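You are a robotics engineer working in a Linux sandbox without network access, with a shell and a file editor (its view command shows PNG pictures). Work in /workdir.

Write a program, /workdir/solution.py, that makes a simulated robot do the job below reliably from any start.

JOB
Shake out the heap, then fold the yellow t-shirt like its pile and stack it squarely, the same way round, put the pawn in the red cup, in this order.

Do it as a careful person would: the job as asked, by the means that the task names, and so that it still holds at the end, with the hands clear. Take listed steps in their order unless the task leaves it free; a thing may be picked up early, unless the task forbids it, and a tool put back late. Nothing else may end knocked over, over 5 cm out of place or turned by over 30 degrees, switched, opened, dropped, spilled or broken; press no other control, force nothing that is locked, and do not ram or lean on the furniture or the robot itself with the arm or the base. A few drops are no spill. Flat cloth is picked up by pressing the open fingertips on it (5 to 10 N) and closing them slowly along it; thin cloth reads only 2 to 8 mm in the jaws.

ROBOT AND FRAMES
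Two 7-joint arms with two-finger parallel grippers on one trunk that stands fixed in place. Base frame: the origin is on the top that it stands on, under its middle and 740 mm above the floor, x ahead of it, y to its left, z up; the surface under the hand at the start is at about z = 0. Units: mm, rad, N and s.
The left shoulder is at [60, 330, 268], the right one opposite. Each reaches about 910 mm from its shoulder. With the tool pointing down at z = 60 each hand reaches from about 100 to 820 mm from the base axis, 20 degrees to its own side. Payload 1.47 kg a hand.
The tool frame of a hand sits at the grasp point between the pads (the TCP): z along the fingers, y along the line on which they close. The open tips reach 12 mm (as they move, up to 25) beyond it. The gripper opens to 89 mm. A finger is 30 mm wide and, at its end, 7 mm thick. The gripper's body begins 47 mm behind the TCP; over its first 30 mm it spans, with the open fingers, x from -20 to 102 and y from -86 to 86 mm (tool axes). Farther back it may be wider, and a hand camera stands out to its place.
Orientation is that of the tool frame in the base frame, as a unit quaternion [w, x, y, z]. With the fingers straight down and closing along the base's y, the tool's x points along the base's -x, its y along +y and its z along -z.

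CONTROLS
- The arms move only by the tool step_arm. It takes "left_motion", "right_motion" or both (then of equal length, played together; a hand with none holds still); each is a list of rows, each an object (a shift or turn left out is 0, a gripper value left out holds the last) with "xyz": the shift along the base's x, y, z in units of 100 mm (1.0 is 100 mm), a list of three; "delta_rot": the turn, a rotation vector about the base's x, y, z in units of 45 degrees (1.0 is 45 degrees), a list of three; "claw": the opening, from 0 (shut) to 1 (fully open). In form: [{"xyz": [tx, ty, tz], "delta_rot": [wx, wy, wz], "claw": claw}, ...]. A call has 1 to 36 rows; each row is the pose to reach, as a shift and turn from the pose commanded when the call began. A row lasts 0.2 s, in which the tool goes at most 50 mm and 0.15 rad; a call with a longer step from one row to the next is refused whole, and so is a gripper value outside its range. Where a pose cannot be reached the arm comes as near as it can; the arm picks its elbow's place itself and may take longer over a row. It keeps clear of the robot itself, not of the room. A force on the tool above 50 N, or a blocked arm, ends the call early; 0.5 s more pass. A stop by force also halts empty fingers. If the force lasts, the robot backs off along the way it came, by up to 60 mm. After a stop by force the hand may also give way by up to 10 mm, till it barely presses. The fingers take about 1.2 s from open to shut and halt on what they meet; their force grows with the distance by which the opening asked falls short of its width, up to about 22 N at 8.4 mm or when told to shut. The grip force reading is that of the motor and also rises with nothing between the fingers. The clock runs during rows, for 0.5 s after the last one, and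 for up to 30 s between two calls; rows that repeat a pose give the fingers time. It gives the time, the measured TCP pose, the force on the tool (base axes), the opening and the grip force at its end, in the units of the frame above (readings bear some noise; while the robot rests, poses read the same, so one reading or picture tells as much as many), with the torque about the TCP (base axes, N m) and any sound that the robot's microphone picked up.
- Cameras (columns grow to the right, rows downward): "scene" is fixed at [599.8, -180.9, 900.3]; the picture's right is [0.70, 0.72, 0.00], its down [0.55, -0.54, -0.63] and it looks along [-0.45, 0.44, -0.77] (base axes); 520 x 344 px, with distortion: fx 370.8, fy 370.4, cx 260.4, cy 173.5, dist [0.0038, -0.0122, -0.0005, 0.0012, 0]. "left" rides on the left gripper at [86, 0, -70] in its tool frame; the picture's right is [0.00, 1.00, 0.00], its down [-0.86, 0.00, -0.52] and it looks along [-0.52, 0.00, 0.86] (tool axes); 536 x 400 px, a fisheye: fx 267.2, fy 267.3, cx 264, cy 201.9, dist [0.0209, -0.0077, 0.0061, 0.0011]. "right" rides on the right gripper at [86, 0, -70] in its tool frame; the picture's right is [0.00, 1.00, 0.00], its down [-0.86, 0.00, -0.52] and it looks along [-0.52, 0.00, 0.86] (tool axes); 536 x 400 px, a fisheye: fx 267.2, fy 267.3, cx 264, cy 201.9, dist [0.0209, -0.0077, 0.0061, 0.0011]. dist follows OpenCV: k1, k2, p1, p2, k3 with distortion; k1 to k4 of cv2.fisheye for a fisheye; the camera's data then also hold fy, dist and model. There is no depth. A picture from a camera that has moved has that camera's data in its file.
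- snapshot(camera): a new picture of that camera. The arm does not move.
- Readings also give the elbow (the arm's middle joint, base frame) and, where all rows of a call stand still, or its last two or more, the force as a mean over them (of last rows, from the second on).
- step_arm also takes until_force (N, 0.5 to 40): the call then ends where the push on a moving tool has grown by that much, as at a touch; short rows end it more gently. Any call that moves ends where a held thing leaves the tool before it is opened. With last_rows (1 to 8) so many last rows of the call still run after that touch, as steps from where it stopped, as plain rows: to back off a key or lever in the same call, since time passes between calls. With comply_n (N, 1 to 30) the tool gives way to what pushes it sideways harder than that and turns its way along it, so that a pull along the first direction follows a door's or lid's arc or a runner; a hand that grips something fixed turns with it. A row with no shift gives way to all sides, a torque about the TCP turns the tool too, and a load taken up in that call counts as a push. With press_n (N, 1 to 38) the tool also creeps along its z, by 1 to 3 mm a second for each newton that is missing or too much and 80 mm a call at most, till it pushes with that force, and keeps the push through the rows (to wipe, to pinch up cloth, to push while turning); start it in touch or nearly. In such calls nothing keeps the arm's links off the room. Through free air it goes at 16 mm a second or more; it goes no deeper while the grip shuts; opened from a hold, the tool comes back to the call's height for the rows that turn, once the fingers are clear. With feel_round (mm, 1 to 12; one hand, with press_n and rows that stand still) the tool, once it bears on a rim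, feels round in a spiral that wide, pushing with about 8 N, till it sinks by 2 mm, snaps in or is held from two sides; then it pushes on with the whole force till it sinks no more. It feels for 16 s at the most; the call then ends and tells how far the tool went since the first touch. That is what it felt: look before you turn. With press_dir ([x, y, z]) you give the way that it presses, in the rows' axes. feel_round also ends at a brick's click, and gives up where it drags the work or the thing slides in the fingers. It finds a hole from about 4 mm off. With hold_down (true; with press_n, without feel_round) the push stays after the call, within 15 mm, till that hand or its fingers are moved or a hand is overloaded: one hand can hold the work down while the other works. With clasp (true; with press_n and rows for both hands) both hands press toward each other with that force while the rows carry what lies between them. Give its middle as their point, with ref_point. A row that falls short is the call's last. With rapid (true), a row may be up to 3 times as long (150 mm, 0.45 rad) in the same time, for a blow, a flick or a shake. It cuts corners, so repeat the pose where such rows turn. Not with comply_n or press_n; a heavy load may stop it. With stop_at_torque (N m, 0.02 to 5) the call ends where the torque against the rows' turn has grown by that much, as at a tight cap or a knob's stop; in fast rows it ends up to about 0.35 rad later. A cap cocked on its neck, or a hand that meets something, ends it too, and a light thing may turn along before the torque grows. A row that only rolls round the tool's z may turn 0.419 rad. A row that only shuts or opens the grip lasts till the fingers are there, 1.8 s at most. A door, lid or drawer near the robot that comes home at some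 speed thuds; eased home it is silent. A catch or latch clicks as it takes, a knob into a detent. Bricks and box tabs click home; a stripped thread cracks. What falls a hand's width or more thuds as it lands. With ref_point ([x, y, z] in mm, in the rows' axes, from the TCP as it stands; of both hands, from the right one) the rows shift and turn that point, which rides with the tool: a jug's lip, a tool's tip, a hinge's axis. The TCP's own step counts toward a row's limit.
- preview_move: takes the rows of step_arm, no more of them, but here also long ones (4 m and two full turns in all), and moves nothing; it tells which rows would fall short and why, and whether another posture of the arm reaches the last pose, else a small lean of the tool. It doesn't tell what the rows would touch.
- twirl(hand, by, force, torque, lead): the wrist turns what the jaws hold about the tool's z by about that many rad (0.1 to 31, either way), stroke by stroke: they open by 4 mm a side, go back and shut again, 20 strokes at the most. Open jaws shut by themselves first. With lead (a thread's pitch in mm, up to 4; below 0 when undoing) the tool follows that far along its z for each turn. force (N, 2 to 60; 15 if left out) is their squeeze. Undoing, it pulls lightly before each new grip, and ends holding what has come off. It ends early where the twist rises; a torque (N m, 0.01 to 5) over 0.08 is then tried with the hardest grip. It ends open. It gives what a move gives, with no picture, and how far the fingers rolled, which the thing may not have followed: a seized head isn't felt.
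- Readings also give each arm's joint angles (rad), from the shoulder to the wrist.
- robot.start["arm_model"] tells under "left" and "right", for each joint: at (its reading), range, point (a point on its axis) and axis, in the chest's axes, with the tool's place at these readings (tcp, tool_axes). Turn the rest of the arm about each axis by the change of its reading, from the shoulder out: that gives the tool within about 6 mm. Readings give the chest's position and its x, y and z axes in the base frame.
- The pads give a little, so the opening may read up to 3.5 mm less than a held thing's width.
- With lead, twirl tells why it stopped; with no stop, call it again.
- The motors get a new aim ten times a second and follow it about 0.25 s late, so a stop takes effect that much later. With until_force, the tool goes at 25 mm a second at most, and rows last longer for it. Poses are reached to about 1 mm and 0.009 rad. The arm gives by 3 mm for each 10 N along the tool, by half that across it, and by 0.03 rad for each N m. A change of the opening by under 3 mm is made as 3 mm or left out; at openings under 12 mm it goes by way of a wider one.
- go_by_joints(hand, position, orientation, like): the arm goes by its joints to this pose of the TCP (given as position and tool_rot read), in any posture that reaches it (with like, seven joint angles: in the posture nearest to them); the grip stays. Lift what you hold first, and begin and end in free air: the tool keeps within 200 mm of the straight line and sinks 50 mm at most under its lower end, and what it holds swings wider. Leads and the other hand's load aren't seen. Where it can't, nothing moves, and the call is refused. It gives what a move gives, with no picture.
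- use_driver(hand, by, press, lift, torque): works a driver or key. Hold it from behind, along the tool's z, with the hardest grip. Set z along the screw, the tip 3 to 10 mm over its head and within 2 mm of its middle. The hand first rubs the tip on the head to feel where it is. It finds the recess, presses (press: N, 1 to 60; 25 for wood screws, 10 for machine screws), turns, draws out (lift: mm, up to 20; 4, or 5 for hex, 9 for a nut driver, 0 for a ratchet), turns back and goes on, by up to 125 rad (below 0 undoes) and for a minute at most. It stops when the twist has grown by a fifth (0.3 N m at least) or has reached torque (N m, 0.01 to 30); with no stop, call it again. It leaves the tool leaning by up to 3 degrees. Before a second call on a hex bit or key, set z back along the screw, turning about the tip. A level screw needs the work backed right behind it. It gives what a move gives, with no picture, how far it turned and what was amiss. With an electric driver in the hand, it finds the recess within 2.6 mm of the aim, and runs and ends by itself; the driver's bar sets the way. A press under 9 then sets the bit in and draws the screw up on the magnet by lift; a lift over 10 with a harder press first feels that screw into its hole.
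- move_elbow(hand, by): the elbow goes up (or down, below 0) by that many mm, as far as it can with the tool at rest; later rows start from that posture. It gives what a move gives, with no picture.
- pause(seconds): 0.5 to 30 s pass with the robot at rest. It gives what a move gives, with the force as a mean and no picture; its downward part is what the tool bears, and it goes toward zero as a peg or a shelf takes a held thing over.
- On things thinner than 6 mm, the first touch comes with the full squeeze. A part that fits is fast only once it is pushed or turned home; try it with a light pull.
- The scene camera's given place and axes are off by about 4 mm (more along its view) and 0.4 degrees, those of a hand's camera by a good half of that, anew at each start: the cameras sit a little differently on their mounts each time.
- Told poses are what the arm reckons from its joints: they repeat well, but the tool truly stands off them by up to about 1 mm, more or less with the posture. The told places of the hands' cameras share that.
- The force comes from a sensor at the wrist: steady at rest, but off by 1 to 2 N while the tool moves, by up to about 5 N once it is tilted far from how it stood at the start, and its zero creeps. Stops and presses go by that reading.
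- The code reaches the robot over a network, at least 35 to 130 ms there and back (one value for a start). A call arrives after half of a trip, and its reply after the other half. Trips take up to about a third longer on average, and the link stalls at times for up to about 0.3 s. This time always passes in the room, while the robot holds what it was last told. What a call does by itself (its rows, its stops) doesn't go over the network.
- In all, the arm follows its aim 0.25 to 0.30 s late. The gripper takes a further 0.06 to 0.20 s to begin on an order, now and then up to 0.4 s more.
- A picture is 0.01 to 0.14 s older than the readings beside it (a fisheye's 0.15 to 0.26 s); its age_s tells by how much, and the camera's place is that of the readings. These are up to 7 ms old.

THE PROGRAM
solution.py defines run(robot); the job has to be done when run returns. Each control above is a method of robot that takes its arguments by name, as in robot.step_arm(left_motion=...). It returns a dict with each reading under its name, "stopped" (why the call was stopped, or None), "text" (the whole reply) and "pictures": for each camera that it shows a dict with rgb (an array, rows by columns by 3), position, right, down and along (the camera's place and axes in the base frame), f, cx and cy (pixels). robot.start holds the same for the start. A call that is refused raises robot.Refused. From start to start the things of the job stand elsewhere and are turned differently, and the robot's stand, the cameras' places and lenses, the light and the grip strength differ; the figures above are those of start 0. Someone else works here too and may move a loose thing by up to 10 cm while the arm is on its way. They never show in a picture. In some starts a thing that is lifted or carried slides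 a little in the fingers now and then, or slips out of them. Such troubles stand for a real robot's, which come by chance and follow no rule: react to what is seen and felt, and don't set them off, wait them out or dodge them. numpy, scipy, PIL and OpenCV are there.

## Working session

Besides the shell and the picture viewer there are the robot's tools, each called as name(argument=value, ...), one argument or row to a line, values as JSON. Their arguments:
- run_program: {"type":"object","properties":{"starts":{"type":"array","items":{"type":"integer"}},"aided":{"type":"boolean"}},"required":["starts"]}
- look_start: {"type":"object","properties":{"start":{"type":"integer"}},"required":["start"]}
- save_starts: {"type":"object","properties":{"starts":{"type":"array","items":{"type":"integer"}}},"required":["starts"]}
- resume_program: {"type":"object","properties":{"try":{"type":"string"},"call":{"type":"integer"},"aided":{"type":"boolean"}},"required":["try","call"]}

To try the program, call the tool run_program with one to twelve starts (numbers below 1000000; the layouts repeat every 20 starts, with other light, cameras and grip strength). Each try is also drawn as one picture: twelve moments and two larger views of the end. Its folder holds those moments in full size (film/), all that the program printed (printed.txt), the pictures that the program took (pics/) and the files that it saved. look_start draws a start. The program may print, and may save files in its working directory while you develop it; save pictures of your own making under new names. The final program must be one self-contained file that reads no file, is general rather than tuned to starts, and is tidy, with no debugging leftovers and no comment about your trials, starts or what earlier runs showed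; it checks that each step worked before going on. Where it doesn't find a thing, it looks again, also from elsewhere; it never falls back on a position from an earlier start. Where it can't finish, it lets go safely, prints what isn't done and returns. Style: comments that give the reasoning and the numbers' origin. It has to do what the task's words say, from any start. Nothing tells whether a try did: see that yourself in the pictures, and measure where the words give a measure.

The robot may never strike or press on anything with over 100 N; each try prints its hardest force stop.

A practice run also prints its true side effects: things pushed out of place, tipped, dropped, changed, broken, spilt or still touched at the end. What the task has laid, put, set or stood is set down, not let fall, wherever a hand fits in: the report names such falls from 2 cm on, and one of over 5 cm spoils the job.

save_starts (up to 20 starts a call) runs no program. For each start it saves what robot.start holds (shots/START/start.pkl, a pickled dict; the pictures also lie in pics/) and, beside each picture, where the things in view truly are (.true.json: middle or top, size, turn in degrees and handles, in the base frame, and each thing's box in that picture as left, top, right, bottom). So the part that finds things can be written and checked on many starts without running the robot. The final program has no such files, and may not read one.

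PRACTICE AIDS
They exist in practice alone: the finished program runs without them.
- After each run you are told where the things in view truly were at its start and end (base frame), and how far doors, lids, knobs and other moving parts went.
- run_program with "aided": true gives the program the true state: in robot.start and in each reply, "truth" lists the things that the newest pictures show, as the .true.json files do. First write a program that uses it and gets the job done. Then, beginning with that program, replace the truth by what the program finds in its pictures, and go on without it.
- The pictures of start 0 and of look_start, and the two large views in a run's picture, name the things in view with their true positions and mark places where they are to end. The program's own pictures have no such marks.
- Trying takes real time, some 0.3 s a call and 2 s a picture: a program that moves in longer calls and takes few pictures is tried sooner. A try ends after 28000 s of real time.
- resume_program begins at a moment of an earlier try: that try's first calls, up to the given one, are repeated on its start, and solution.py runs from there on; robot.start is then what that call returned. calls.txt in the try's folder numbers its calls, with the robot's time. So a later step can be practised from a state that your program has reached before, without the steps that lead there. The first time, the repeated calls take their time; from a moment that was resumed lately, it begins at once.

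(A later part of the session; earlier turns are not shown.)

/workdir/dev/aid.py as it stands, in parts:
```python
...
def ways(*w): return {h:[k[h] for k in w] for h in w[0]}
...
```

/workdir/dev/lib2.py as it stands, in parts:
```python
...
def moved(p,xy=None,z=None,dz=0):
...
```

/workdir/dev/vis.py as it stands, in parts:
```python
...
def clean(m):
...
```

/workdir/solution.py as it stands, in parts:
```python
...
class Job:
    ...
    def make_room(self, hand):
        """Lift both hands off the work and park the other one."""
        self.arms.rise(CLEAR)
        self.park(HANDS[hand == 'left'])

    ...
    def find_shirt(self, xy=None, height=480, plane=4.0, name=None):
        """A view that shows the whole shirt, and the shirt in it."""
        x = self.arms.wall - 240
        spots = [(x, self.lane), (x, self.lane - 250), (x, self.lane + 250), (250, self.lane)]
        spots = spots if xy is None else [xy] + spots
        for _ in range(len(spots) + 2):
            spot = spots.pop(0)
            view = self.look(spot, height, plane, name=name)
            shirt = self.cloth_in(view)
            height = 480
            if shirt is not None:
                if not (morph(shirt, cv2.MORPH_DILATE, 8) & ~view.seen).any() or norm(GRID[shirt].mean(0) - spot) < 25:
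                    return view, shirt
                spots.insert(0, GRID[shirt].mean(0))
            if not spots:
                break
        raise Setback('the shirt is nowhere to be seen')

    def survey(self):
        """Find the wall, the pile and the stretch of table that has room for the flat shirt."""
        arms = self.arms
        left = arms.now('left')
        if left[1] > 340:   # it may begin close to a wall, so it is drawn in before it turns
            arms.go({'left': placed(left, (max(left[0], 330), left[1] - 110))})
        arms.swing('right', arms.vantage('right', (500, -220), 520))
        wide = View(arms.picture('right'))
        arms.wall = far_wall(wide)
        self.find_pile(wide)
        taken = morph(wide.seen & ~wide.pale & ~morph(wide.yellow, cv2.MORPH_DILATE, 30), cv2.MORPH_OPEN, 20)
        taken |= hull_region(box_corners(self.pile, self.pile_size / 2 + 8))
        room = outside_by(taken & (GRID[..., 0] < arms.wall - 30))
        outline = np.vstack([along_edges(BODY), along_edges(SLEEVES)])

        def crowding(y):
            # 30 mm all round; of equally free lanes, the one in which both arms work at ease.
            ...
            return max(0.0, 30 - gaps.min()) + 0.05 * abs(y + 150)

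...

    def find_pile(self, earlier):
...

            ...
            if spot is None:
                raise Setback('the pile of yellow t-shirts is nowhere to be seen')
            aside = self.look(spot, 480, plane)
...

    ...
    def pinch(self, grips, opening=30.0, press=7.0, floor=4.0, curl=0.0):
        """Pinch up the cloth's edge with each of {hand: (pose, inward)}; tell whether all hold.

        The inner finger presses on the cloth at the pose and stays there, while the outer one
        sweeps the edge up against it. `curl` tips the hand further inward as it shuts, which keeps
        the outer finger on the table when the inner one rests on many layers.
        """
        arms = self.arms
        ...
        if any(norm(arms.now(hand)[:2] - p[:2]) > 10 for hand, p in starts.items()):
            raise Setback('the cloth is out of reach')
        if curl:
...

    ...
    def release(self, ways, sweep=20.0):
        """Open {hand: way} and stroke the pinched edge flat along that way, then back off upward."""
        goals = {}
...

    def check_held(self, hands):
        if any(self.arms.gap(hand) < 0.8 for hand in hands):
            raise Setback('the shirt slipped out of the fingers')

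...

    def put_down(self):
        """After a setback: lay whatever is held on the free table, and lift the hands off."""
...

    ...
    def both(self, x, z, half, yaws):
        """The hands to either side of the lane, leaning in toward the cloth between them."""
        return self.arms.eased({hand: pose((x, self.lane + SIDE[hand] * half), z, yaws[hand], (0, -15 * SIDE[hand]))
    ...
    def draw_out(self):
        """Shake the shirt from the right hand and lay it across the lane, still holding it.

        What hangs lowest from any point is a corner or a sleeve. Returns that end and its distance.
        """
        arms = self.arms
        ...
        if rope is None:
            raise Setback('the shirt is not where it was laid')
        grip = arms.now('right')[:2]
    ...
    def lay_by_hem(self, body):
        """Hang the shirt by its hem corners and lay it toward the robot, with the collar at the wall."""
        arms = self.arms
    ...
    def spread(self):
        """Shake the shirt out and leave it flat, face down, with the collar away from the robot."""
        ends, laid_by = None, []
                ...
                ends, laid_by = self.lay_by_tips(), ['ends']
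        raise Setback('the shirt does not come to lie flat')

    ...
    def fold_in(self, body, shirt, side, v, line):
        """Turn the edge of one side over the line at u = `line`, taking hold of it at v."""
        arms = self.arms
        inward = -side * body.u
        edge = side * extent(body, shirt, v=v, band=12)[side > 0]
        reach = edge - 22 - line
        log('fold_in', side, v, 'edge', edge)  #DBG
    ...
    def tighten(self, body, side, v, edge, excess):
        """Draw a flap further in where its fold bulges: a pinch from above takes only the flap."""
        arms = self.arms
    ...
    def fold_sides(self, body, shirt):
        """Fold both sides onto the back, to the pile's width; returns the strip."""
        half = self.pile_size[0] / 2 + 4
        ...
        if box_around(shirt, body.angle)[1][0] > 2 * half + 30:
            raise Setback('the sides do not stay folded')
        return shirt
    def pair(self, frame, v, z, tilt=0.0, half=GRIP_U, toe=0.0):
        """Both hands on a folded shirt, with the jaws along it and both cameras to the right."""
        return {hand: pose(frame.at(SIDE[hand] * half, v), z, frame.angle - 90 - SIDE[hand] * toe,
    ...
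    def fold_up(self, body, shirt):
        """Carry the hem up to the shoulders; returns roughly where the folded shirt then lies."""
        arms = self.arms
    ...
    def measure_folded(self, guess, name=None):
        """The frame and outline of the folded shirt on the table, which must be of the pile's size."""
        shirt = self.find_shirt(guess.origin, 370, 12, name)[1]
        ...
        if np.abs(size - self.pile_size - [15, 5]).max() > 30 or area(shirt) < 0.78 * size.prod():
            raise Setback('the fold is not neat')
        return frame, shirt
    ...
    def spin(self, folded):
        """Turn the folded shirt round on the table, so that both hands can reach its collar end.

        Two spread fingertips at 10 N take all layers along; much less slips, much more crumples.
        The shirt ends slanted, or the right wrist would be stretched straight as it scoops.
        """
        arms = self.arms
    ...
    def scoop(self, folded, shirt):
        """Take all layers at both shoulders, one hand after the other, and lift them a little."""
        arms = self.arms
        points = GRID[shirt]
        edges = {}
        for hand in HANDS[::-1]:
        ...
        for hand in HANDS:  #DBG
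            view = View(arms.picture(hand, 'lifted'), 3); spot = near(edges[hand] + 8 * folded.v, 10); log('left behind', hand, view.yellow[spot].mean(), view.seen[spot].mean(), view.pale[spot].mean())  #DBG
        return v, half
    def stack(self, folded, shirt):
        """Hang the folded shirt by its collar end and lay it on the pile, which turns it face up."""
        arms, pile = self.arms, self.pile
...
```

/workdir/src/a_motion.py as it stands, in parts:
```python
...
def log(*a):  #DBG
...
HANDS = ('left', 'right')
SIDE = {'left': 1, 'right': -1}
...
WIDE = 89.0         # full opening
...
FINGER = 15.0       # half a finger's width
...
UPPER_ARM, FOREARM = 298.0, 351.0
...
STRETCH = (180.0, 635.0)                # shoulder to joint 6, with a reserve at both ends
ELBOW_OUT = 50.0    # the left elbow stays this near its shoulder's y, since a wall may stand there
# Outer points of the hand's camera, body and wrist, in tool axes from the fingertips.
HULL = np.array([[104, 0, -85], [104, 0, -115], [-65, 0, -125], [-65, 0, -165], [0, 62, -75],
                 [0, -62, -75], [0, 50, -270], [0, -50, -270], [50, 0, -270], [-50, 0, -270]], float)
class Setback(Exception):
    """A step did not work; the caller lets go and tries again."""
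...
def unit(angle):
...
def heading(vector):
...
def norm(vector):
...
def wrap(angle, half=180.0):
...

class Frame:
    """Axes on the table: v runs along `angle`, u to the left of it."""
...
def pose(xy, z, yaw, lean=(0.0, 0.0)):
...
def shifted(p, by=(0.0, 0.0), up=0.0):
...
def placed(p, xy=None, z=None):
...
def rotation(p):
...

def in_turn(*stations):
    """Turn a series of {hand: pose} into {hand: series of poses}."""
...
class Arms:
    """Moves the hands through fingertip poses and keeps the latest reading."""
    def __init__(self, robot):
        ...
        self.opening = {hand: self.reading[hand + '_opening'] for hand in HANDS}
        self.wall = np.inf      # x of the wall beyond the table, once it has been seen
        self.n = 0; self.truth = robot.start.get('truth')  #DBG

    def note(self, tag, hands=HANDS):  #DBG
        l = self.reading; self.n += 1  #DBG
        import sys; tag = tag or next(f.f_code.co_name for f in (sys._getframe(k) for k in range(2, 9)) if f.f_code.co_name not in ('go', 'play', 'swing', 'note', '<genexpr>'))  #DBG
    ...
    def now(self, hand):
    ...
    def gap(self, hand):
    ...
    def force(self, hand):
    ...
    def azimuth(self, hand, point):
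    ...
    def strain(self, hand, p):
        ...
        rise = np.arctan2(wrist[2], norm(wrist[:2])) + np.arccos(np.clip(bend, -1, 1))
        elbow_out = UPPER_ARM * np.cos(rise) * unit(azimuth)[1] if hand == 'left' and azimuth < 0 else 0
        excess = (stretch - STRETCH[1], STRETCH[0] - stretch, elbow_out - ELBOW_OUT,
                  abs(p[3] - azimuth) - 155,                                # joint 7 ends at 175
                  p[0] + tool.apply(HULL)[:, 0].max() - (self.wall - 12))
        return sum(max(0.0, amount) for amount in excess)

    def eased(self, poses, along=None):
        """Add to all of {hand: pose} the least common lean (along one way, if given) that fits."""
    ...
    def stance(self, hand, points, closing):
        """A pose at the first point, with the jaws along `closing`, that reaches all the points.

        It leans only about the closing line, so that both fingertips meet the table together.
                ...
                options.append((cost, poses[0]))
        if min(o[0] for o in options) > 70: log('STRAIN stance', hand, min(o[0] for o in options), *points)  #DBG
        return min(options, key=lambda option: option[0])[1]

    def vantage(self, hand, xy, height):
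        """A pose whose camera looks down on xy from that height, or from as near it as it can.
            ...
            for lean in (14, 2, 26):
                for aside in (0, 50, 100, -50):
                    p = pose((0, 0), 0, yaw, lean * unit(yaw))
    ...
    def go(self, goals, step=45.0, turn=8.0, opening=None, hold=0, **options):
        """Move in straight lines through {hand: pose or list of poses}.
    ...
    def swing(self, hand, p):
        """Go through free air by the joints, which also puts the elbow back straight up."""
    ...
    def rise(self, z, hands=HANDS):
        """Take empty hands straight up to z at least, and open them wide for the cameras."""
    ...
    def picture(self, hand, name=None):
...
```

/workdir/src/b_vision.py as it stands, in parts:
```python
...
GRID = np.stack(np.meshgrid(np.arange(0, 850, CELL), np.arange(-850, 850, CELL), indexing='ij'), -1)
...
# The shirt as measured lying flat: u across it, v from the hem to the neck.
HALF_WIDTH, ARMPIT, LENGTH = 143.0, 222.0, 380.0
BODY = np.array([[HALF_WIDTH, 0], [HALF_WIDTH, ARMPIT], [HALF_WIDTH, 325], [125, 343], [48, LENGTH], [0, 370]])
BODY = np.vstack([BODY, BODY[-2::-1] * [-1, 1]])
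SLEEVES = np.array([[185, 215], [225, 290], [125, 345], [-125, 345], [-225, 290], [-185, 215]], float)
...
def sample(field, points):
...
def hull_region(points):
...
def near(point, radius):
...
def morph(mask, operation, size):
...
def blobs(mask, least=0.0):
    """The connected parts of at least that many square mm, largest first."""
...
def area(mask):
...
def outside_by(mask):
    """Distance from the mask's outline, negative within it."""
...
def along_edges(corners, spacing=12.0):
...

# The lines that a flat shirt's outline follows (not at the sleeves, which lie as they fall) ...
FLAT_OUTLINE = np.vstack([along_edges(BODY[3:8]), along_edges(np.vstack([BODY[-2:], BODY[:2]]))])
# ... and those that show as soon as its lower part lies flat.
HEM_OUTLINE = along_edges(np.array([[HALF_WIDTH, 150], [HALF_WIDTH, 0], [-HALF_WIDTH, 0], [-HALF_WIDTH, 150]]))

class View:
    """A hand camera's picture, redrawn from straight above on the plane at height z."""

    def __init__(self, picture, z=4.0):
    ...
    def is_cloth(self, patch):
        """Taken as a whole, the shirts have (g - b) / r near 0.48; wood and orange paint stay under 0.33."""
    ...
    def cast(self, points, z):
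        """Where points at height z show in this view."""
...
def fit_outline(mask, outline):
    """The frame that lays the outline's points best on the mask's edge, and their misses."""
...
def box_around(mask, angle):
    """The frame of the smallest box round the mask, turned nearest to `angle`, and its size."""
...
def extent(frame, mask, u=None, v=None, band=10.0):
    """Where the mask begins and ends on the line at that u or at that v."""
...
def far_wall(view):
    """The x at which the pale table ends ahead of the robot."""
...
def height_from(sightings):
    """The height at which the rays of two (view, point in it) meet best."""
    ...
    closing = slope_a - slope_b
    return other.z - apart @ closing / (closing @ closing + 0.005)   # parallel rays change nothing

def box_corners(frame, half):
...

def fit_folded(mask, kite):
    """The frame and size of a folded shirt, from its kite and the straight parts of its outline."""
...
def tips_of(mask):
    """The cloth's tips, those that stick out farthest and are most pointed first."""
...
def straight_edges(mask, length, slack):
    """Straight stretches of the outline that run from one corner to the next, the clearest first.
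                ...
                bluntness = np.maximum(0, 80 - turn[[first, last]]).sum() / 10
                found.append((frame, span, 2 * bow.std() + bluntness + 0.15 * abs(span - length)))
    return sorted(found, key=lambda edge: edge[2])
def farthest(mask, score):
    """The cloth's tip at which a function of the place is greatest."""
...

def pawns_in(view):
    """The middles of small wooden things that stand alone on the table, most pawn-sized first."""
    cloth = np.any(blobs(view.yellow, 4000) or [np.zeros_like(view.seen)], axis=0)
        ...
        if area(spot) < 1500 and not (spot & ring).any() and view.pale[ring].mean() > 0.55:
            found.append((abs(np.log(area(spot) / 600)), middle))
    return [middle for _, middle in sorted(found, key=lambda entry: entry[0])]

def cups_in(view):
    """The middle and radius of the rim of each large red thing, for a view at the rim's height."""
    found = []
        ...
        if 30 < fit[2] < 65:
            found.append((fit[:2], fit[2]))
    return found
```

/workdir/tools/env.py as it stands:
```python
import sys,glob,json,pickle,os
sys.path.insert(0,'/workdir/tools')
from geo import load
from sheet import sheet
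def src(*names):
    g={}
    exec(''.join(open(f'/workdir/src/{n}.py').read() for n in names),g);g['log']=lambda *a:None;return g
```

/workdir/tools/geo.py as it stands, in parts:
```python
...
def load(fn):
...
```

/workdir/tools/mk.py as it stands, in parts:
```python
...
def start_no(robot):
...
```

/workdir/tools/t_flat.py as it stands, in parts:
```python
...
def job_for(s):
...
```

View /workdir/view/a.png

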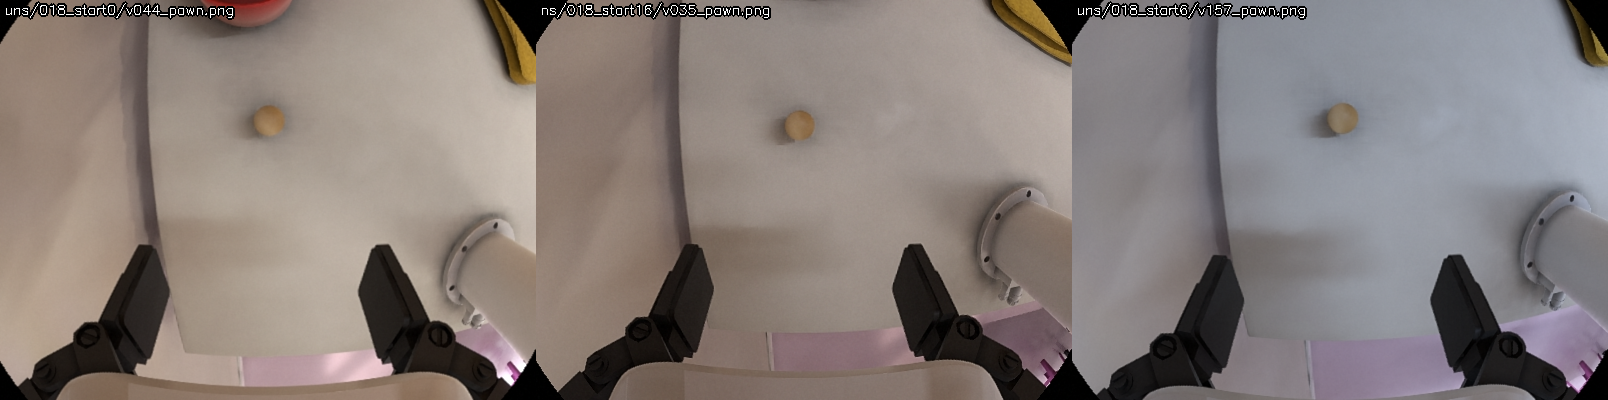

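```bash
cd /workdir; python3 -c "
import json,glob
for f in glob.glob('runs/018_start[39]/*_placed.json')+glob.glob('runs/018_start3/*_packet.json'):
  for t in json.load(open(f))['all']:
    if 'yellow' in t['name']: print(f[5:],t)
"; cat tools/geo.py | head -50
```

```text
018_start3/v264_placed.json {'name': 'yellow t-shirt', 'centre': [405.0, 106.0, 53.0], 'corners': [[526.0, 48.0, 36.0], [491.0, 207.0, 29.0], [316.0, 166.0, 56.0], [358.0, -5.0, 51.0]], 'top_z': 80.0, 'own_corners': [[503.0, 162.0, 51.0], [521.0, 91.0, 49.0], [358.0, 124.0, 61.0], [371.0, 159.0, 49.0]], 'lies_open': 0.28, 'neck': [490.0, 128.0, 49.0]}
018_start3/v264_placed.json {'name': 'folded yellow t-shirt', 'centre': [402.0, 108.0, 30.0], 'size': [180.0, 199.0, 20.0], 'yaw': -81.0, 'tilt': 0, 'foot_top_z': [20.0, 41.0]}
018_start3/v264_placed.json {'name': 'folded yellow t-shirt', 'centre': [397.0, 104.0, 10.0], 'size': [180.0, 199.0, 20.0], 'yaw': -84.0, 'tilt': 0, 'foot_top_z': [-2.0, 22.0]}
018_start9/v342_placed.json {'name': 'yellow t-shirt', 'centre': [306.0, 114.0, 58.0], 'corners': [[420.0, 155.0, 49.0], [263.0, 216.0, 62.0], [224.0, 54.0, 57.0], [378.0, 23.0, 57.0]], 'top_z': 85.0, 'own_corners': [[386.0, 115.0, 62.0], [366.0, 49.0, 48.0], [294.0, 143.0, 68.0], [300.0, 150.0, 62.0]], 'lies_open': 0.25, 'neck': [393.0, 80.0, 44.0]}
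018_start9/v342_placed.json {'name': 'folded yellow t-shirt', 'centre': [308.0, 105.0, 30.0], 'size': [180.0, 199.0, 20.0], 'yaw': -103.0, 'tilt': 0, 'foot_top_z': [20.0, 41.0]}
018_start9/v342_placed.json {'name': 'folded yellow t-shirt', 'centre': [298.0, 99.0, 10.0], 'size': [180.0, 199.0, 20.0], 'yaw': -106.0, 'tilt': 0, 'foot_top_z': [-2.0, 22.0]}
018_start3/v232_packet.json {'name': 'yellow t-shirt', 'centre': [588.0, -170.0, 14.0], 'corners': [[695.0, -232.0, 22.0], [680.0, -74.0, 21.0], [501.0, -85.0, 15.0], [524.0, -260.0, 23.0]], 'top_z': 39.0, 'own_corners': [[690.0, -194.0, 5.0], [683.0, -119.0, 6.0], [555.0, -199.0, 8.0], [589.0, -220.0, 19.0]], 'lies_open': 0.28, 'neck': [689.0, -162.0, 2.0]}
018_start3/v232_packet.json {'name': 'folded yellow t-shirt', 'centre': [402.0, 108.0, 30.0], 'size': [180.0, 199.0, 20.0], 'yaw': -81.0, 'tilt': 0, 'foot_top_z': [20.0, 41.0]}
018_start3/v232_packet.json {'name': 'folded yellow t-shirt', 'centre': [397.0, 104.0, 10.0], 'size': [180.0, 199.0, 20.0], 'yaw': -84.0, 'tilt': 0, 'foot_top_z': [-2.0, 22.0]}
import json,cv2,numpy as np
def load(fn):
    p=json.load(open(fn[:-4]+'.json'));p={k:(np.array(v) if isinstance(v,list) else v) for k,v in p.items()}
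    p['rgb']=cv2.imread(fn)[:,:,::-1].copy();return p
def project(p,X):
    X=np.asarray(X,float);d=X-p['position']
    x,y,z=d@p['right'],d@p['down'],d@p['along']
    k=p['dist']
    if p['model']=='fisheye':
        r=np.hypot(x,y)+1e-9;t=np.arctan2(r,z);t2=t*t
        s=t*(1+t2*(k[0]+t2*(k[1]+t2*(k[2]+t2*k[3]))))/r
        u,v=x*s,y*s;ok=t<1.25
    else:
        zz=np.maximum(z,1e-3);a,b=x/zz,y/zz;r2=a*a+b*b;g=1+r2*(k[0]+r2*(k[1]+r2*k[4]))
        u=a*g+2*k[2]*a*b+k[3]*(r2+2*a*a);v=b*g+k[2]*(r2+2*b*b)+2*k[3]*a*b;ok=(z>0)&(r2<2)
    return np.stack([np.where(ok,p['f']*u+p['cx'],-1e3),np.where(ok,p['fy']*v+p['cy'],-1e3)],-1)
def ortho(p,x0=-100,x1=900,y0=-800,y1=800,res=2,z=0):
    # up = +x, left = +y
    xs=np.arange(x1,x0,-res);ys=np.arange(y1,y0,-res)
    X,Y=np.meshgrid(xs,ys,indexing='ij')
    uv=project(p,np.stack([X,Y,np.full(X.shape,z)],-1)).astype(np.float32)
    return cv2.remap(p['rgb'],uv[...,0],uv[...,1],cv2.INTER_CUBIC)
def grid(im,x0=-100,x1=900,y0=-800,y1=800,res=2,step=100):
    im=im.copy()
    for x in range(int(np.ceil(x0/step)*step),x1+1,step):
        for y in range(int(np.ceil(y0/step)*step),y1+1,step):
            c=(int((y1-y)/res),int((x1-x)/res));cv2.drawMarker(im,c,(0,0,255),cv2.MARKER_CROSS,5)
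        cv2.putText(im,str(x),(0,int((x1-x)/res)+4),0,0.35,(0,0,255))
    for y in range(int(np.ceil(y0/step)*step),y1+1,step): cv2.putText(im,str(y),(int((y1-y)/res)-10,10),0,0.35,(0,0,255))
    return im
```

```bash
cd /workdir; cp -r src dev/src_018; python3 - <<'E'
def sub(s,a,b,n=1):
    assert s.count(a)>=1,a
    return s.replace(a,b)
s=open('src/a_motion.py').read()
s=sub(s,"""ELBOW_OUT = 50.0    # the left elbow stays this near its shoulder's y, since a wall may stand there
""","""ELBOW_SIDE, WRIST_SIDE = 110.0, 85.0    # how far their housings stand out to the side
""")
s=sub(s,"""        self.wall = np.inf      # x of the wall beyond the table, once it has been seen
""","""        self.wall = np.inf      # x of the wall beyond the table, once it has been seen
        # A pale wall to the left can't be told from the table, so the arms keep to where the left
        # one stands at the start, and later to where things are seen to stand.
        self.free_y = max(self.shoulder['left'][1] + ELBOW_SIDE + 15, self.reading['left_position'][1] + 60)
""")
s=sub(s,"""        elbow_out = UPPER_ARM * np.cos(rise) * unit(azimuth)[1] if hand == 'left' and azimuth < 0 else 0
        excess = (stretch - STRETCH[1], STRETCH[0] - stretch, elbow_out - ELBOW_OUT,
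                  abs(p[3] - azimuth) - 155,                                # joint 7 ends at 175
                  p[0] + tool.apply(HULL)[:, 0].max() - (self.wall - 12))
        return""","""        elbow, (ahead, aside) = UPPER_ARM * np.cos(rise), unit(azimuth)
        far, left = (p[:3] + tool.apply(HULL)).max(0)[:2]
        arm_left = self.shoulder[hand][1] + max(elbow * aside + ELBOW_SIDE * abs(ahead), wrist[1] + WRIST_SIDE * abs(ahead))
        excess = (stretch - STRETCH[1], STRETCH[0] - stretch,
                  abs(p[3] - azimuth) - 155,                                # joint 7 ends at 175
                  far - (self.wall - 12), max(left, arm_left) - self.free_y,
                  # A left elbow that leans back swings out to the left as the arm turns to the right.
                  -elbow - 45 if hand == 'left' and azimuth < 0 else 0)
        return""")
s=sub(s,'''        """A pose at the first point, with the jaws along `closing`, that reaches all the points.
''','''        """The cost and pose of a hand at the first point, jaws along `closing`, that reaches them all.
''')
s=sub(s,"""        if min(o[0] for o in options) > 70: log('STRAIN stance', hand, min(o[0] for o in options), *points)  #DBG
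        return min(options, key=lambda option: option[0])[1]

    def vantage""","""        return cheapest(options)

    def vantage""")
s=sub(s,"""        return min(options, key=lambda option: option[0])[1]

    def play""","""        return cheapest(options)[1]

    def play""")
s=sub(s,"for aside in (0, 50, 100, -50):","for aside in (0, 50, 100, 150, -50):")
s=sub(s,'''class Frame:''','''def cheapest(options):
    return min(options, key=lambda option: option[0])


class Frame:''')
open('src/a_motion.py','w').write(s)

s=open('src/b_vision.py').read()
s=sub(s,"0.15 * abs(span - length)","0.2 * abs(span - length)")
s=sub(s,'''def pawns_in(view):
    """The middles of small wooden things that stand alone on the table, most pawn-sized first."""''','''def pawns_in(view):
    """The patches of small wooden things that stand alone on the table, most pawn-sized first."""''')
s=sub(s,"found.append((abs(np.log(area(spot) / 600)), middle))\n    return [middle for _, middle in","found.append((abs(np.log(area(spot) / 600)), spot))\n    return [spot for _, spot in")
s=sub(s,"(closing @ closing + 0.005)   # parallel rays change nothing","(closing @ closing)")
open('src/b_vision.py','w').write(s)
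E
grep -h '^placed' runs/018_*/log.txt
cat > src/c_job.py <<'E'


# ---------------------------------------------------------------- the job

# The left hand waits high up, so that the right one can work under it.
PARK = {'left': pose((520, 335), 470, 0, (30, 0)), 'right': pose((430, -400), 300, 0)}
CLEAR = 120.0       # height at which the hands travel: over the cup, and over the pile with the shirt on it
HELD = 1.5          # two layers of cloth read 2 mm in the jaws, one layer or none less than this
GRIP_U = 62.0       # two hands hold the folded shirt this far from its middle, just within its edges
APART = 12.0        # hands that close together lean apart by this much, or their bodies would meet
PAWN_WIDTH, PAWN_HEIGHT, CUP_HEIGHT = 24.0, 46.0, 58.0


class Job:
    def __init__(self, robot):
        self.arms = Arms(robot)
        self.pile = self.pile_size = self.pile_top = None
        self.lane = None        # y of the free stretch of table on which the shirt is worked
        self.on_pile = False    # whether the shirt may have been left on the pile
        self.picks = 0          # how often it was picked up by one point; each time takes another

    # ------------------------------------------------------------ looking

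    def park(self, hand):
        if norm(self.arms.now(hand)[:3] - PARK[hand][:3]) > 40:
            self.arms.swing(hand, PARK[hand])

    def make_room(self, hand):
        """Lift both hands off the work and park the other one."""
        self.arms.rise(CLEAR)
        self.park(HANDS[hand == 'left'])

    def look(self, xy, height, plane=4.0, hand=None, name=None):
        hand = hand or ('left' if xy[1] > 180 else 'right')
        self.make_room(hand)
        self.arms.swing(hand, self.arms.vantage(hand, xy, height))
        return View(self.arms.picture(hand, name), plane)

    def cloth_in(self, view):
        """The loose shirt: the largest patch of its yellow apart from the pile."""
        corners = box_corners(self.pile, self.pile_size / 2 + 16)    # the pile's shirts lie a little askew
        pile = hull_region(np.vstack([corners, view.cast(corners, self.pile_top)]))
        cloth = morph(view.yellow | view.teal, cv2.MORPH_CLOSE, 8) & ~pile & (GRID[..., 0] < self.arms.wall - 4)
        found = [patch for patch in blobs(morph(cloth, cv2.MORPH_OPEN, 6), 5000) if view.is_cloth(patch)]
        return ndimage.binary_fill_holes(found[0]) if found else None

    def find_shirt(self, xy=None, height=480, plane=4.0, name=None):
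        """A view that shows the whole shirt from above, and the shirt in it."""
        x = self.arms.wall - 240
        spots = [(x, self.lane), (x, self.lane - 250), (x, self.lane + 250), (250, self.lane)]
        spots = spots if xy is None else [xy] + spots
        for _ in range(len(spots) + 2):
            spot = spots.pop(0)
            view = self.look(spot, height, plane, name=name)
            shirt = self.cloth_in(view)
            if shirt is not None:
                aside = norm(GRID[shirt].mean(0) - spot)
                if aside < 25 or aside < 100 and not (morph(shirt, cv2.MORPH_DILATE, 8) & ~view.seen).any():
                    return view, shirt
                spots.insert(0, GRID[shirt].mean(0))
            if not spots:
                break
            height = 480
        raise Setback('the shirt is nowhere to be seen')

    def survey(self):
        """Find the wall, the pile and the stretch of table that has room for the flat shirt."""
        arms = self.arms
        left = arms.now('left')
        if left[1] > 340:   # it may begin close to a wall, so it is drawn in before it turns
            arms.go({'left': placed(left, (max(left[0], 330), left[1] - 110))})
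        arms.swing('right', arms.vantage('right', (500, -220), 520))
        wide = View(arms.picture('right'))
        arms.wall = far_wall(wide)
        # Until it is measured, the pile's height is a guess that only steers the camera.
        self.pile_top = 40.0
        glimpse = folded_in(View(wide.picture, self.pile_top))[1]
        self.find_pile(None if glimpse is None else glimpse.origin)
        taken = morph(wide.seen & ~wide.pale & ~morph(wide.yellow, cv2.MORPH_DILATE, 30), cv2.MORPH_OPEN, 20)
        taken |= hull_region(box_corners(self.pile, self.pile_size / 2 + 8))
        room = outside_by(taken & (GRID[..., 0] < arms.wall - 30))
        outline = np.vstack([along_edges(BODY), along_edges(SLEEVES)])

        def crowding(y):
            # 30 mm all round; of equally free lanes, the one in which both arms work at ease.
            gaps = sample(room, Frame((arms.wall - LENGTH - 30, y), 0).at(*outline.T))
            return max(0.0, 30 - gaps.min()) + 0.05 * abs(y + 150)

        self.lane = float(min(range(-330, 101, 5), key=crowding))
        log('wall', arms.wall, 'lane', self.lane, crowding(self.lane))  #DBG

    def find_pile(self, xy):
        """Measure the pile from straight above, and the first time also its height."""
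        arms = self.arms
        spots = [(330, 120), (330, 300), (220, 0), (450, -50), (300, -300)]
        spots = spots if xy is None else [xy] + spots
        for _ in range(10):
            spot = spots.pop(0)
            hand = 'left' if spot[1] > 180 else 'right'
            above = self.look(spot, 380, self.pile_top, hand, name='pile')
            cloth, kite = folded_in(above)
            if kite is not None:
                if norm(kite.origin - spot) < 50:
                    break
                spots.insert(0, kite.origin)
            if not spots:
                raise Setback('the pile of yellow t-shirts is nowhere to be seen')
        else:
            raise Setback('the pile of yellow t-shirts cannot be measured')
        if self.pile is None:
            # A second picture with the hand merely shifted: the error in the camera's mount cancels.
            arms.go({hand: shifted(arms.now(hand), (0, -110))})
            aside = View(arms.picture(hand), self.pile_top)
            again = folded_in(aside)[1]
            if again is None:
                raise Setback('the pile of yellow t-shirts cannot be measured')
            self.pile_top = float(np.clip(height_from([(aside, again.origin), (above, kite.origin)]), 15, 120))
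            cloth, better = folded_in(View(above.picture, self.pile_top))
            kite = better or kite
        self.pile, self.pile_size = fit_folded(cloth, kite)
        arms.free_y = max(arms.free_y, box_corners(self.pile, self.pile_size / 2)[:, 1].max())
        log('pile', self.pile.origin, self.pile.angle, self.pile_size, self.pile_top, 'kite', kite.origin, kite.angle, *[(np.round(t['centre']).astype(int).tolist(), t['yaw'] + 90) for t in self.arms.truth or [] if t['name'].startswith('folded y')][:1])  #DBG

    # ------------------------------------------------------------ gripping cloth

    def pinch(self, grips, opening=30.0, press=7.0, floor=4.0, curl=0.0):
        """Pinch up the cloth's edge with each of {hand: (pose, inward)}; tell whether all hold.

        The inner finger presses on the cloth at the pose and stays there, while the outer one
        sweeps the edge up against it. `curl` tips the hand further inward as it shuts, which keeps
        the outer finger on the table when the inner one rests on many layers.
        """
        arms = self.arms
        starts = {}
        for hand, (p, inward) in grips.items():
            tilt, sideways = np.sin(np.radians([abs(p[4:] @ inward), norm(p[4:] - inward * (p[4:] @ inward))]))
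            starts[hand] = placed(p, p[:2] - inward * opening / 2,
                                  floor + 0.8 * FINGER * sideways + (opening / 2 + 7) * tilt)
            arms.swing(hand, placed(starts[hand], z=floor + CLEAR))
        arms.go({hand: [shifted(p, up=10), p] for hand, p in starts.items()}, step=[35, 10], opening=opening)
        if any(norm(arms.now(hand)[:2] - p[:2]) > 10 for hand, p in starts.items()):
            raise Setback('the cloth is out of reach')
        if curl:
            arms.go({hand: arms.now(hand) for hand in grips}, hold=2, press_n=press)
        paths = {}
        for hand, (p, inward) in grips.items():
            sink = opening / 2 * np.sin(np.radians(p[4:] @ inward))
            stroke = np.r_[inward * opening / 2, -sink, 0, curl * inward]
            # The press goes no deeper while the jaws shut, so the first rows give it time.
            gaps = [opening] * (0 if curl else 2) + [*np.linspace(opening, 13, int(opening / 9)), 0, 0]
            paths[hand] = [(arms.now(hand) + stroke * (1 - gap / opening), gap) for gap in gaps]
        arms.play(paths, press_n=press)
        if any(arms.gap(hand) > 10 for hand in grips):    # a row that fell short ended the call
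            arms.go({hand: arms.now(hand) for hand in grips}, opening=0, hold=1)
        return all(arms.gap(hand) > HELD for hand in grips)

    def pinch_edge(self, grips_at, floor=4.0):
        """Pinch with the grips that a function gives for a depth; if any is empty, go deeper and harder."""
        for depth, press, curl in ((22, 7, 0), (32, 9, 10)):
            grips = grips_at(depth)
            if self.pinch(grips, depth + 8, press, floor, curl):
                return depth
            self.release({hand: -inward for hand, (_, inward) in grips.items()}, sweep=8)
            self.arms.rise(CLEAR, list(grips))
        raise Setback('the cloth could not be pinched')

    def pinch_tip(self, hand, tip, inward):
        """Pinch a tip of the cloth, a little aslant if the wall or the arm's reach asks for it."""
        options = []
        for turn in (0, 20, -20, 40, -40):
            cost, p = self.arms.stance(hand, [tip + 15 * inward], heading(inward) + turn)
            options.append((cost + abs(turn), p, unit(heading(inward) + turn)))
        _, p, way = cheapest(options)
        self.pinch_edge(lambda depth: {hand: (placed(p, tip + depth * inward), way)})

    def release(self, ways, sweep=20.0, up=3.0):
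        """Open {hand: way} and stroke the pinched edge flat along that way, then back off upward."""
        goals = {}
        for hand, way in ways.items():
            p = self.arms.now(hand)
            # A hand tilted along its jaws lifts as it opens, so that the lower finger does not dig in.
            lift = 15 * np.sin(np.radians(abs(p[4:] @ way)))
            goals[hand] = [shifted(p, up=lift), shifted(p, sweep * way, up + 2 * lift),
                           shifted(p, 0.6 * sweep * way, 60 + 2 * lift)]
        self.arms.go(goals, step=[10, 12, 40], opening=30)

    def check_held(self, hands):
        if any(self.arms.gap(hand) < 0.8 for hand in hands):
            raise Setback('the shirt slipped out of the fingers')

    def shake(self, hands):
        """Three brisk bobs of 70 mm down from where the hands stand, which loosen the folds."""
        high = {hand: self.arms.now(hand) for hand in hands}
        self.arms.play({hand: [(shifted(p, up=-70), None), (p, None)] * 3 + [(p, None)] * 2
                        for hand, p in high.items()}, rapid=True)
        self.check_held(hands)

    def put_down(self):
        """After a setback: lay whatever cloth is held on the free table, and lift the hands off."""
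        arms = self.arms
        holding = [hand for hand in HANDS if arms.opening[hand] == 0 and arms.gap(hand) > 0.5]
        try:
            arms.rise(CLEAR, [hand for hand in HANDS if hand not in holding])
            if holding and (self.on_pile or max(arms.now(hand)[2] for hand in holding) > 60):
                if len(holding) == 1:
                    self.park(HANDS[holding[0] == 'left'])
                way = np.array([arms.wall - 200, self.lane]) - np.mean([arms.now(hand)[:2] for hand in holding], 0)
                high = {hand: placed(arms.now(hand), z=max(250, arms.now(hand)[2])) for hand in holding}
                over = {hand: shifted(p, way) for hand, p in high.items()}
                down = {hand: placed(p, z=30) for hand, p in over.items()}
                arms.go(in_turn(*map(arms.eased, (high, over, down))), step=35)
                self.on_pile = False
        except Setback as setback:
            log('put_down', setback)  #DBG
            pass    # the hands still have to open
        arms.go({hand: arms.now(hand) for hand in HANDS}, opening=40, hold=2)
        arms.rise(CLEAR)

    # ------------------------------------------------------------ shaking out and spreading

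    def both(self, x, z, half, yaws):
        """The hands to either side of the lane, leaning in toward the cloth between them."""
        return self.arms.eased({hand: pose((x, self.lane + SIDE[hand] * half), z, yaws[hand], (0, -15 * SIDE[hand]))
                                for hand in HANDS}, unit(0))

    def hang_taut(self, z, half, most, step, yaws):
        """Lift the shirt by both hands, pull it taut and shake it; returns half the hands' distance."""
        arms = self.arms
        x = arms.wall - 250
        arms.go(in_turn({hand: shifted(arms.now(hand), up=80) for hand in HANDS}, self.both(x, z, half, yaws)), hold=2)
        self.check_held(HANDS)
        slack = arms.force('right')[1] - arms.force('left')[1]
        # Step by step, because the force reads true only at rest; 2 N in the cloth is taut.
        while half < most:
            half += step
            arms.go(self.both(x, z, half, yaws), hold=1)
            self.check_held(HANDS)
            if arms.force('right')[1] - arms.force('left')[1] - slack > 4:
                half -= 0.8 * step
                arms.go(self.both(x, z, half, yaws))
                break
        log('half', half)  #DBG
        self.shake(HANDS)
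        return half

    def pick_up(self, shirt):
        """Take the shirt by one point with the right hand.

        A cuff serves best, then any tip. Every third time it is the top layer in the middle, which
        parts two layers that would be pinched together at their edges.
        """
        cuffs = [(edge.at(V['cuff'], 0), edge.v) for edge, _, flaws in straight_edges(shirt, CUFF, 25)[:1] if flaws < 10]
        tips = cuffs + tips_of(shirt)[:2] * 2
        turn, self.picks = self.picks % 3, self.picks + 1
        log('pick', turn, *[t[0] for t in tips[:3]])  #DBG
        if turn < 2:
            self.pinch_tip('right', *tips[turn])
        else:
            self.pinch_top(GRID.reshape(-1, 2)[np.argmin(outside_by(shirt))], 8)

    def pinch_top(self, xy, floor):
        self.make_room('right')
        p = self.arms.stance('right', [xy], 90)[1]
        if not self.pinch({'right': (p, unit(90))}, opening=45, floor=floor):
            raise Setback('the cloth could not be pinched')

    def draw_out(self):
        """Shake the shirt from the right hand and lay it across the lane, still holding it.

        What hangs lowest from any point is a corner or a sleeve. Returns that end and its distance.
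        """
        arms = self.arms
        x, yaw = arms.wall - 155, np.clip(arms.now('right')[3], -90, 110)
        hang = arms.eased({'right': pose((x - 50, self.lane + 50), 520, yaw)})
        arms.go(in_turn({'right': shifted(arms.now('right'), up=150)}, hang))
        self.on_pile = False
        self.shake(['right'])
        # The longest way across the shirt is 430 mm: at that height the lowest end meets the table.
        arms.go(in_turn(arms.eased({'right': pose((x, self.lane + 175), 430, yaw)}),
                        arms.eased({'right': pose((x, self.lane - 240), 15, yaw)})), step=[45, 40])
        self.check_held(['right'])
        arms.swing('left', arms.vantage('left', (x - 30, self.lane + 120), 380))
        rope = self.cloth_in(View(arms.picture('left', 'rope')))
        if rope is None:
            raise Setback('the shirt is not where it was laid')
        grip = arms.now('right')[:2]
        end, inward = farthest(rope, lambda points: np.linalg.norm(points - grip, axis=1))
        log('rope', end, inward * 100, norm(end - grip))  #DBG
        return end, inward, norm(end - grip)

    def lay_by_ends(self):
        """From one grip of the right hand to two tips that lie far apart, and a lay by these."""
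        end, inward, length = self.draw_out()
        if length < 370:    # it was not held by a tip, but this end is one
            self.release({'right': unit(-90)})
            self.make_room('right')
            self.pinch_tip('right', end, inward)
            end, inward, length = self.draw_out()
        self.pinch_tip('left', end, inward)
        return self.lay_by_tips(length / 2 - 20)

    def lay_by_tips(self, half):
        """Hang the shirt by the two held tips and lay it down away from the robot."""
        arms = self.arms
        yaws = {'left': np.clip(arms.now('left')[3], -170, 70), 'right': np.clip(arms.now('right')[3], -110, 110)}
        half = self.hang_taut(410, half, 230, 9, yaws)
        # About 280 mm hang below the hands; coming down at 45 degrees lays them without slack.
        arms.go(in_turn(self.both(arms.wall - 400, 280, half, yaws), self.both(arms.wall - 110, 20, half, yaws)),
                step=[45, 40])
        self.check_held(HANDS)
        ends = [arms.now(hand)[:2] for hand in HANDS]
        self.release({hand: unit(90 * SIDE[hand]) for hand in HANDS})
        return ends

    def lay_by_sleeves(self, shirt, ends):
        """After a lay by a sleeve and the opposite hem corner, lay the shirt by both sleeves.

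        The other sleeve then lies farthest from the line between the two, and nearer to the corner.
        """
        apex = farthest(shirt, lambda points: -points[:, 0])
        side = 1 if norm(ends[0] - apex[0]) > norm(ends[1] - apex[0]) else -1
        sleeve = farthest(shirt, lambda points: side * points[:, 1] + 0.3 * points[:, 0])
        tips = dict(zip(HANDS, (sleeve, apex)[::side]))
        log('sleeves', tips['left'][0], tips['right'][0])  #DBG
        self.park('right')
        for hand in HANDS:
            self.pinch_tip(hand, *tips[hand])
        return self.lay_by_tips(max(150, norm(sleeve[0] - apex[0]) / 2 - 20))

    def take_hem(self, hem, span):
        """Pinch both hem corners; returns half their distance and the yaws for a hem across the lane."""
        arms = self.arms
        across = Frame(hem.origin, hem.angle if abs(hem.angle) < 115 else wrap(hem.angle + 180))
        half = min(span / 2 - 12, HALF_WIDTH - 16)
        # Both cameras stand out to the right, unless the right wrist cannot turn that far.
        facing = across.angle - 90 - arms.azimuth('right', across.at(-half, 0)) < -145
        yaws = {'left': -90, 'right': 90 if facing else -90}
        leans = {'left': -15 * facing * across.u, 'right': np.zeros(2)}

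        def grips_at(depth):
            return {hand: (arms.eased({hand: pose(across.at(SIDE[hand] * half, 0) + depth * hem.v, 0,
                                                  across.angle + yaws[hand], leans[hand])}, across.u)[hand], hem.v)
                    for hand in HANDS}

        self.park('right')
        self.pinch_edge(grips_at)
        return half, yaws

    def lay_by_hem(self, hem, span):
        """Hang the shirt by its hem corners and lay it toward the robot, with the collar at the wall."""
        arms = self.arms
        half, yaws = self.take_hem(hem, span)
        half = self.hang_taut(V['hemz'], half - 3, HALF_WIDTH - 17, 4, yaws)
        arms.go(self.both(arms.wall - 45, LENGTH + 5, half, yaws), hold=V['pause'])
        arms.go(self.both(arms.wall - 10 - LENGTH - V['drag'], 12, half, yaws), step=40)
        self.check_held(HANDS)
        self.release({hand: unit(180) for hand in HANDS})

    def lay_aside(self, hem, span):
        """Give the hem a quarter turn and lay it down, so that the hands can swap corners.

        The left hand leaves its corner near the robot, where the right one takes it next.
        """
        arms = self.arms
        half, yaws = self.take_hem(hem, span)

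        def station(y, z, angle):
            frame = Frame((arms.wall - 250, self.lane + y), angle)
            return arms.eased({hand: pose(frame.at(SIDE[hand] * half, 0), z, angle + yaws[hand], -8 * SIDE[hand] * frame.u)
                               for hand in HANDS})

        # Straight down at first, which heaps up the rest; then the last 150 mm are laid flat.
        arms.go(in_turn({hand: shifted(arms.now(hand), up=80) for hand in HANDS}, station(0, 350, 0), station(0, 350, 40),
                        station(-15, 330, 80), station(-15, 160, 80), station(130, 12, 80)), step=40)
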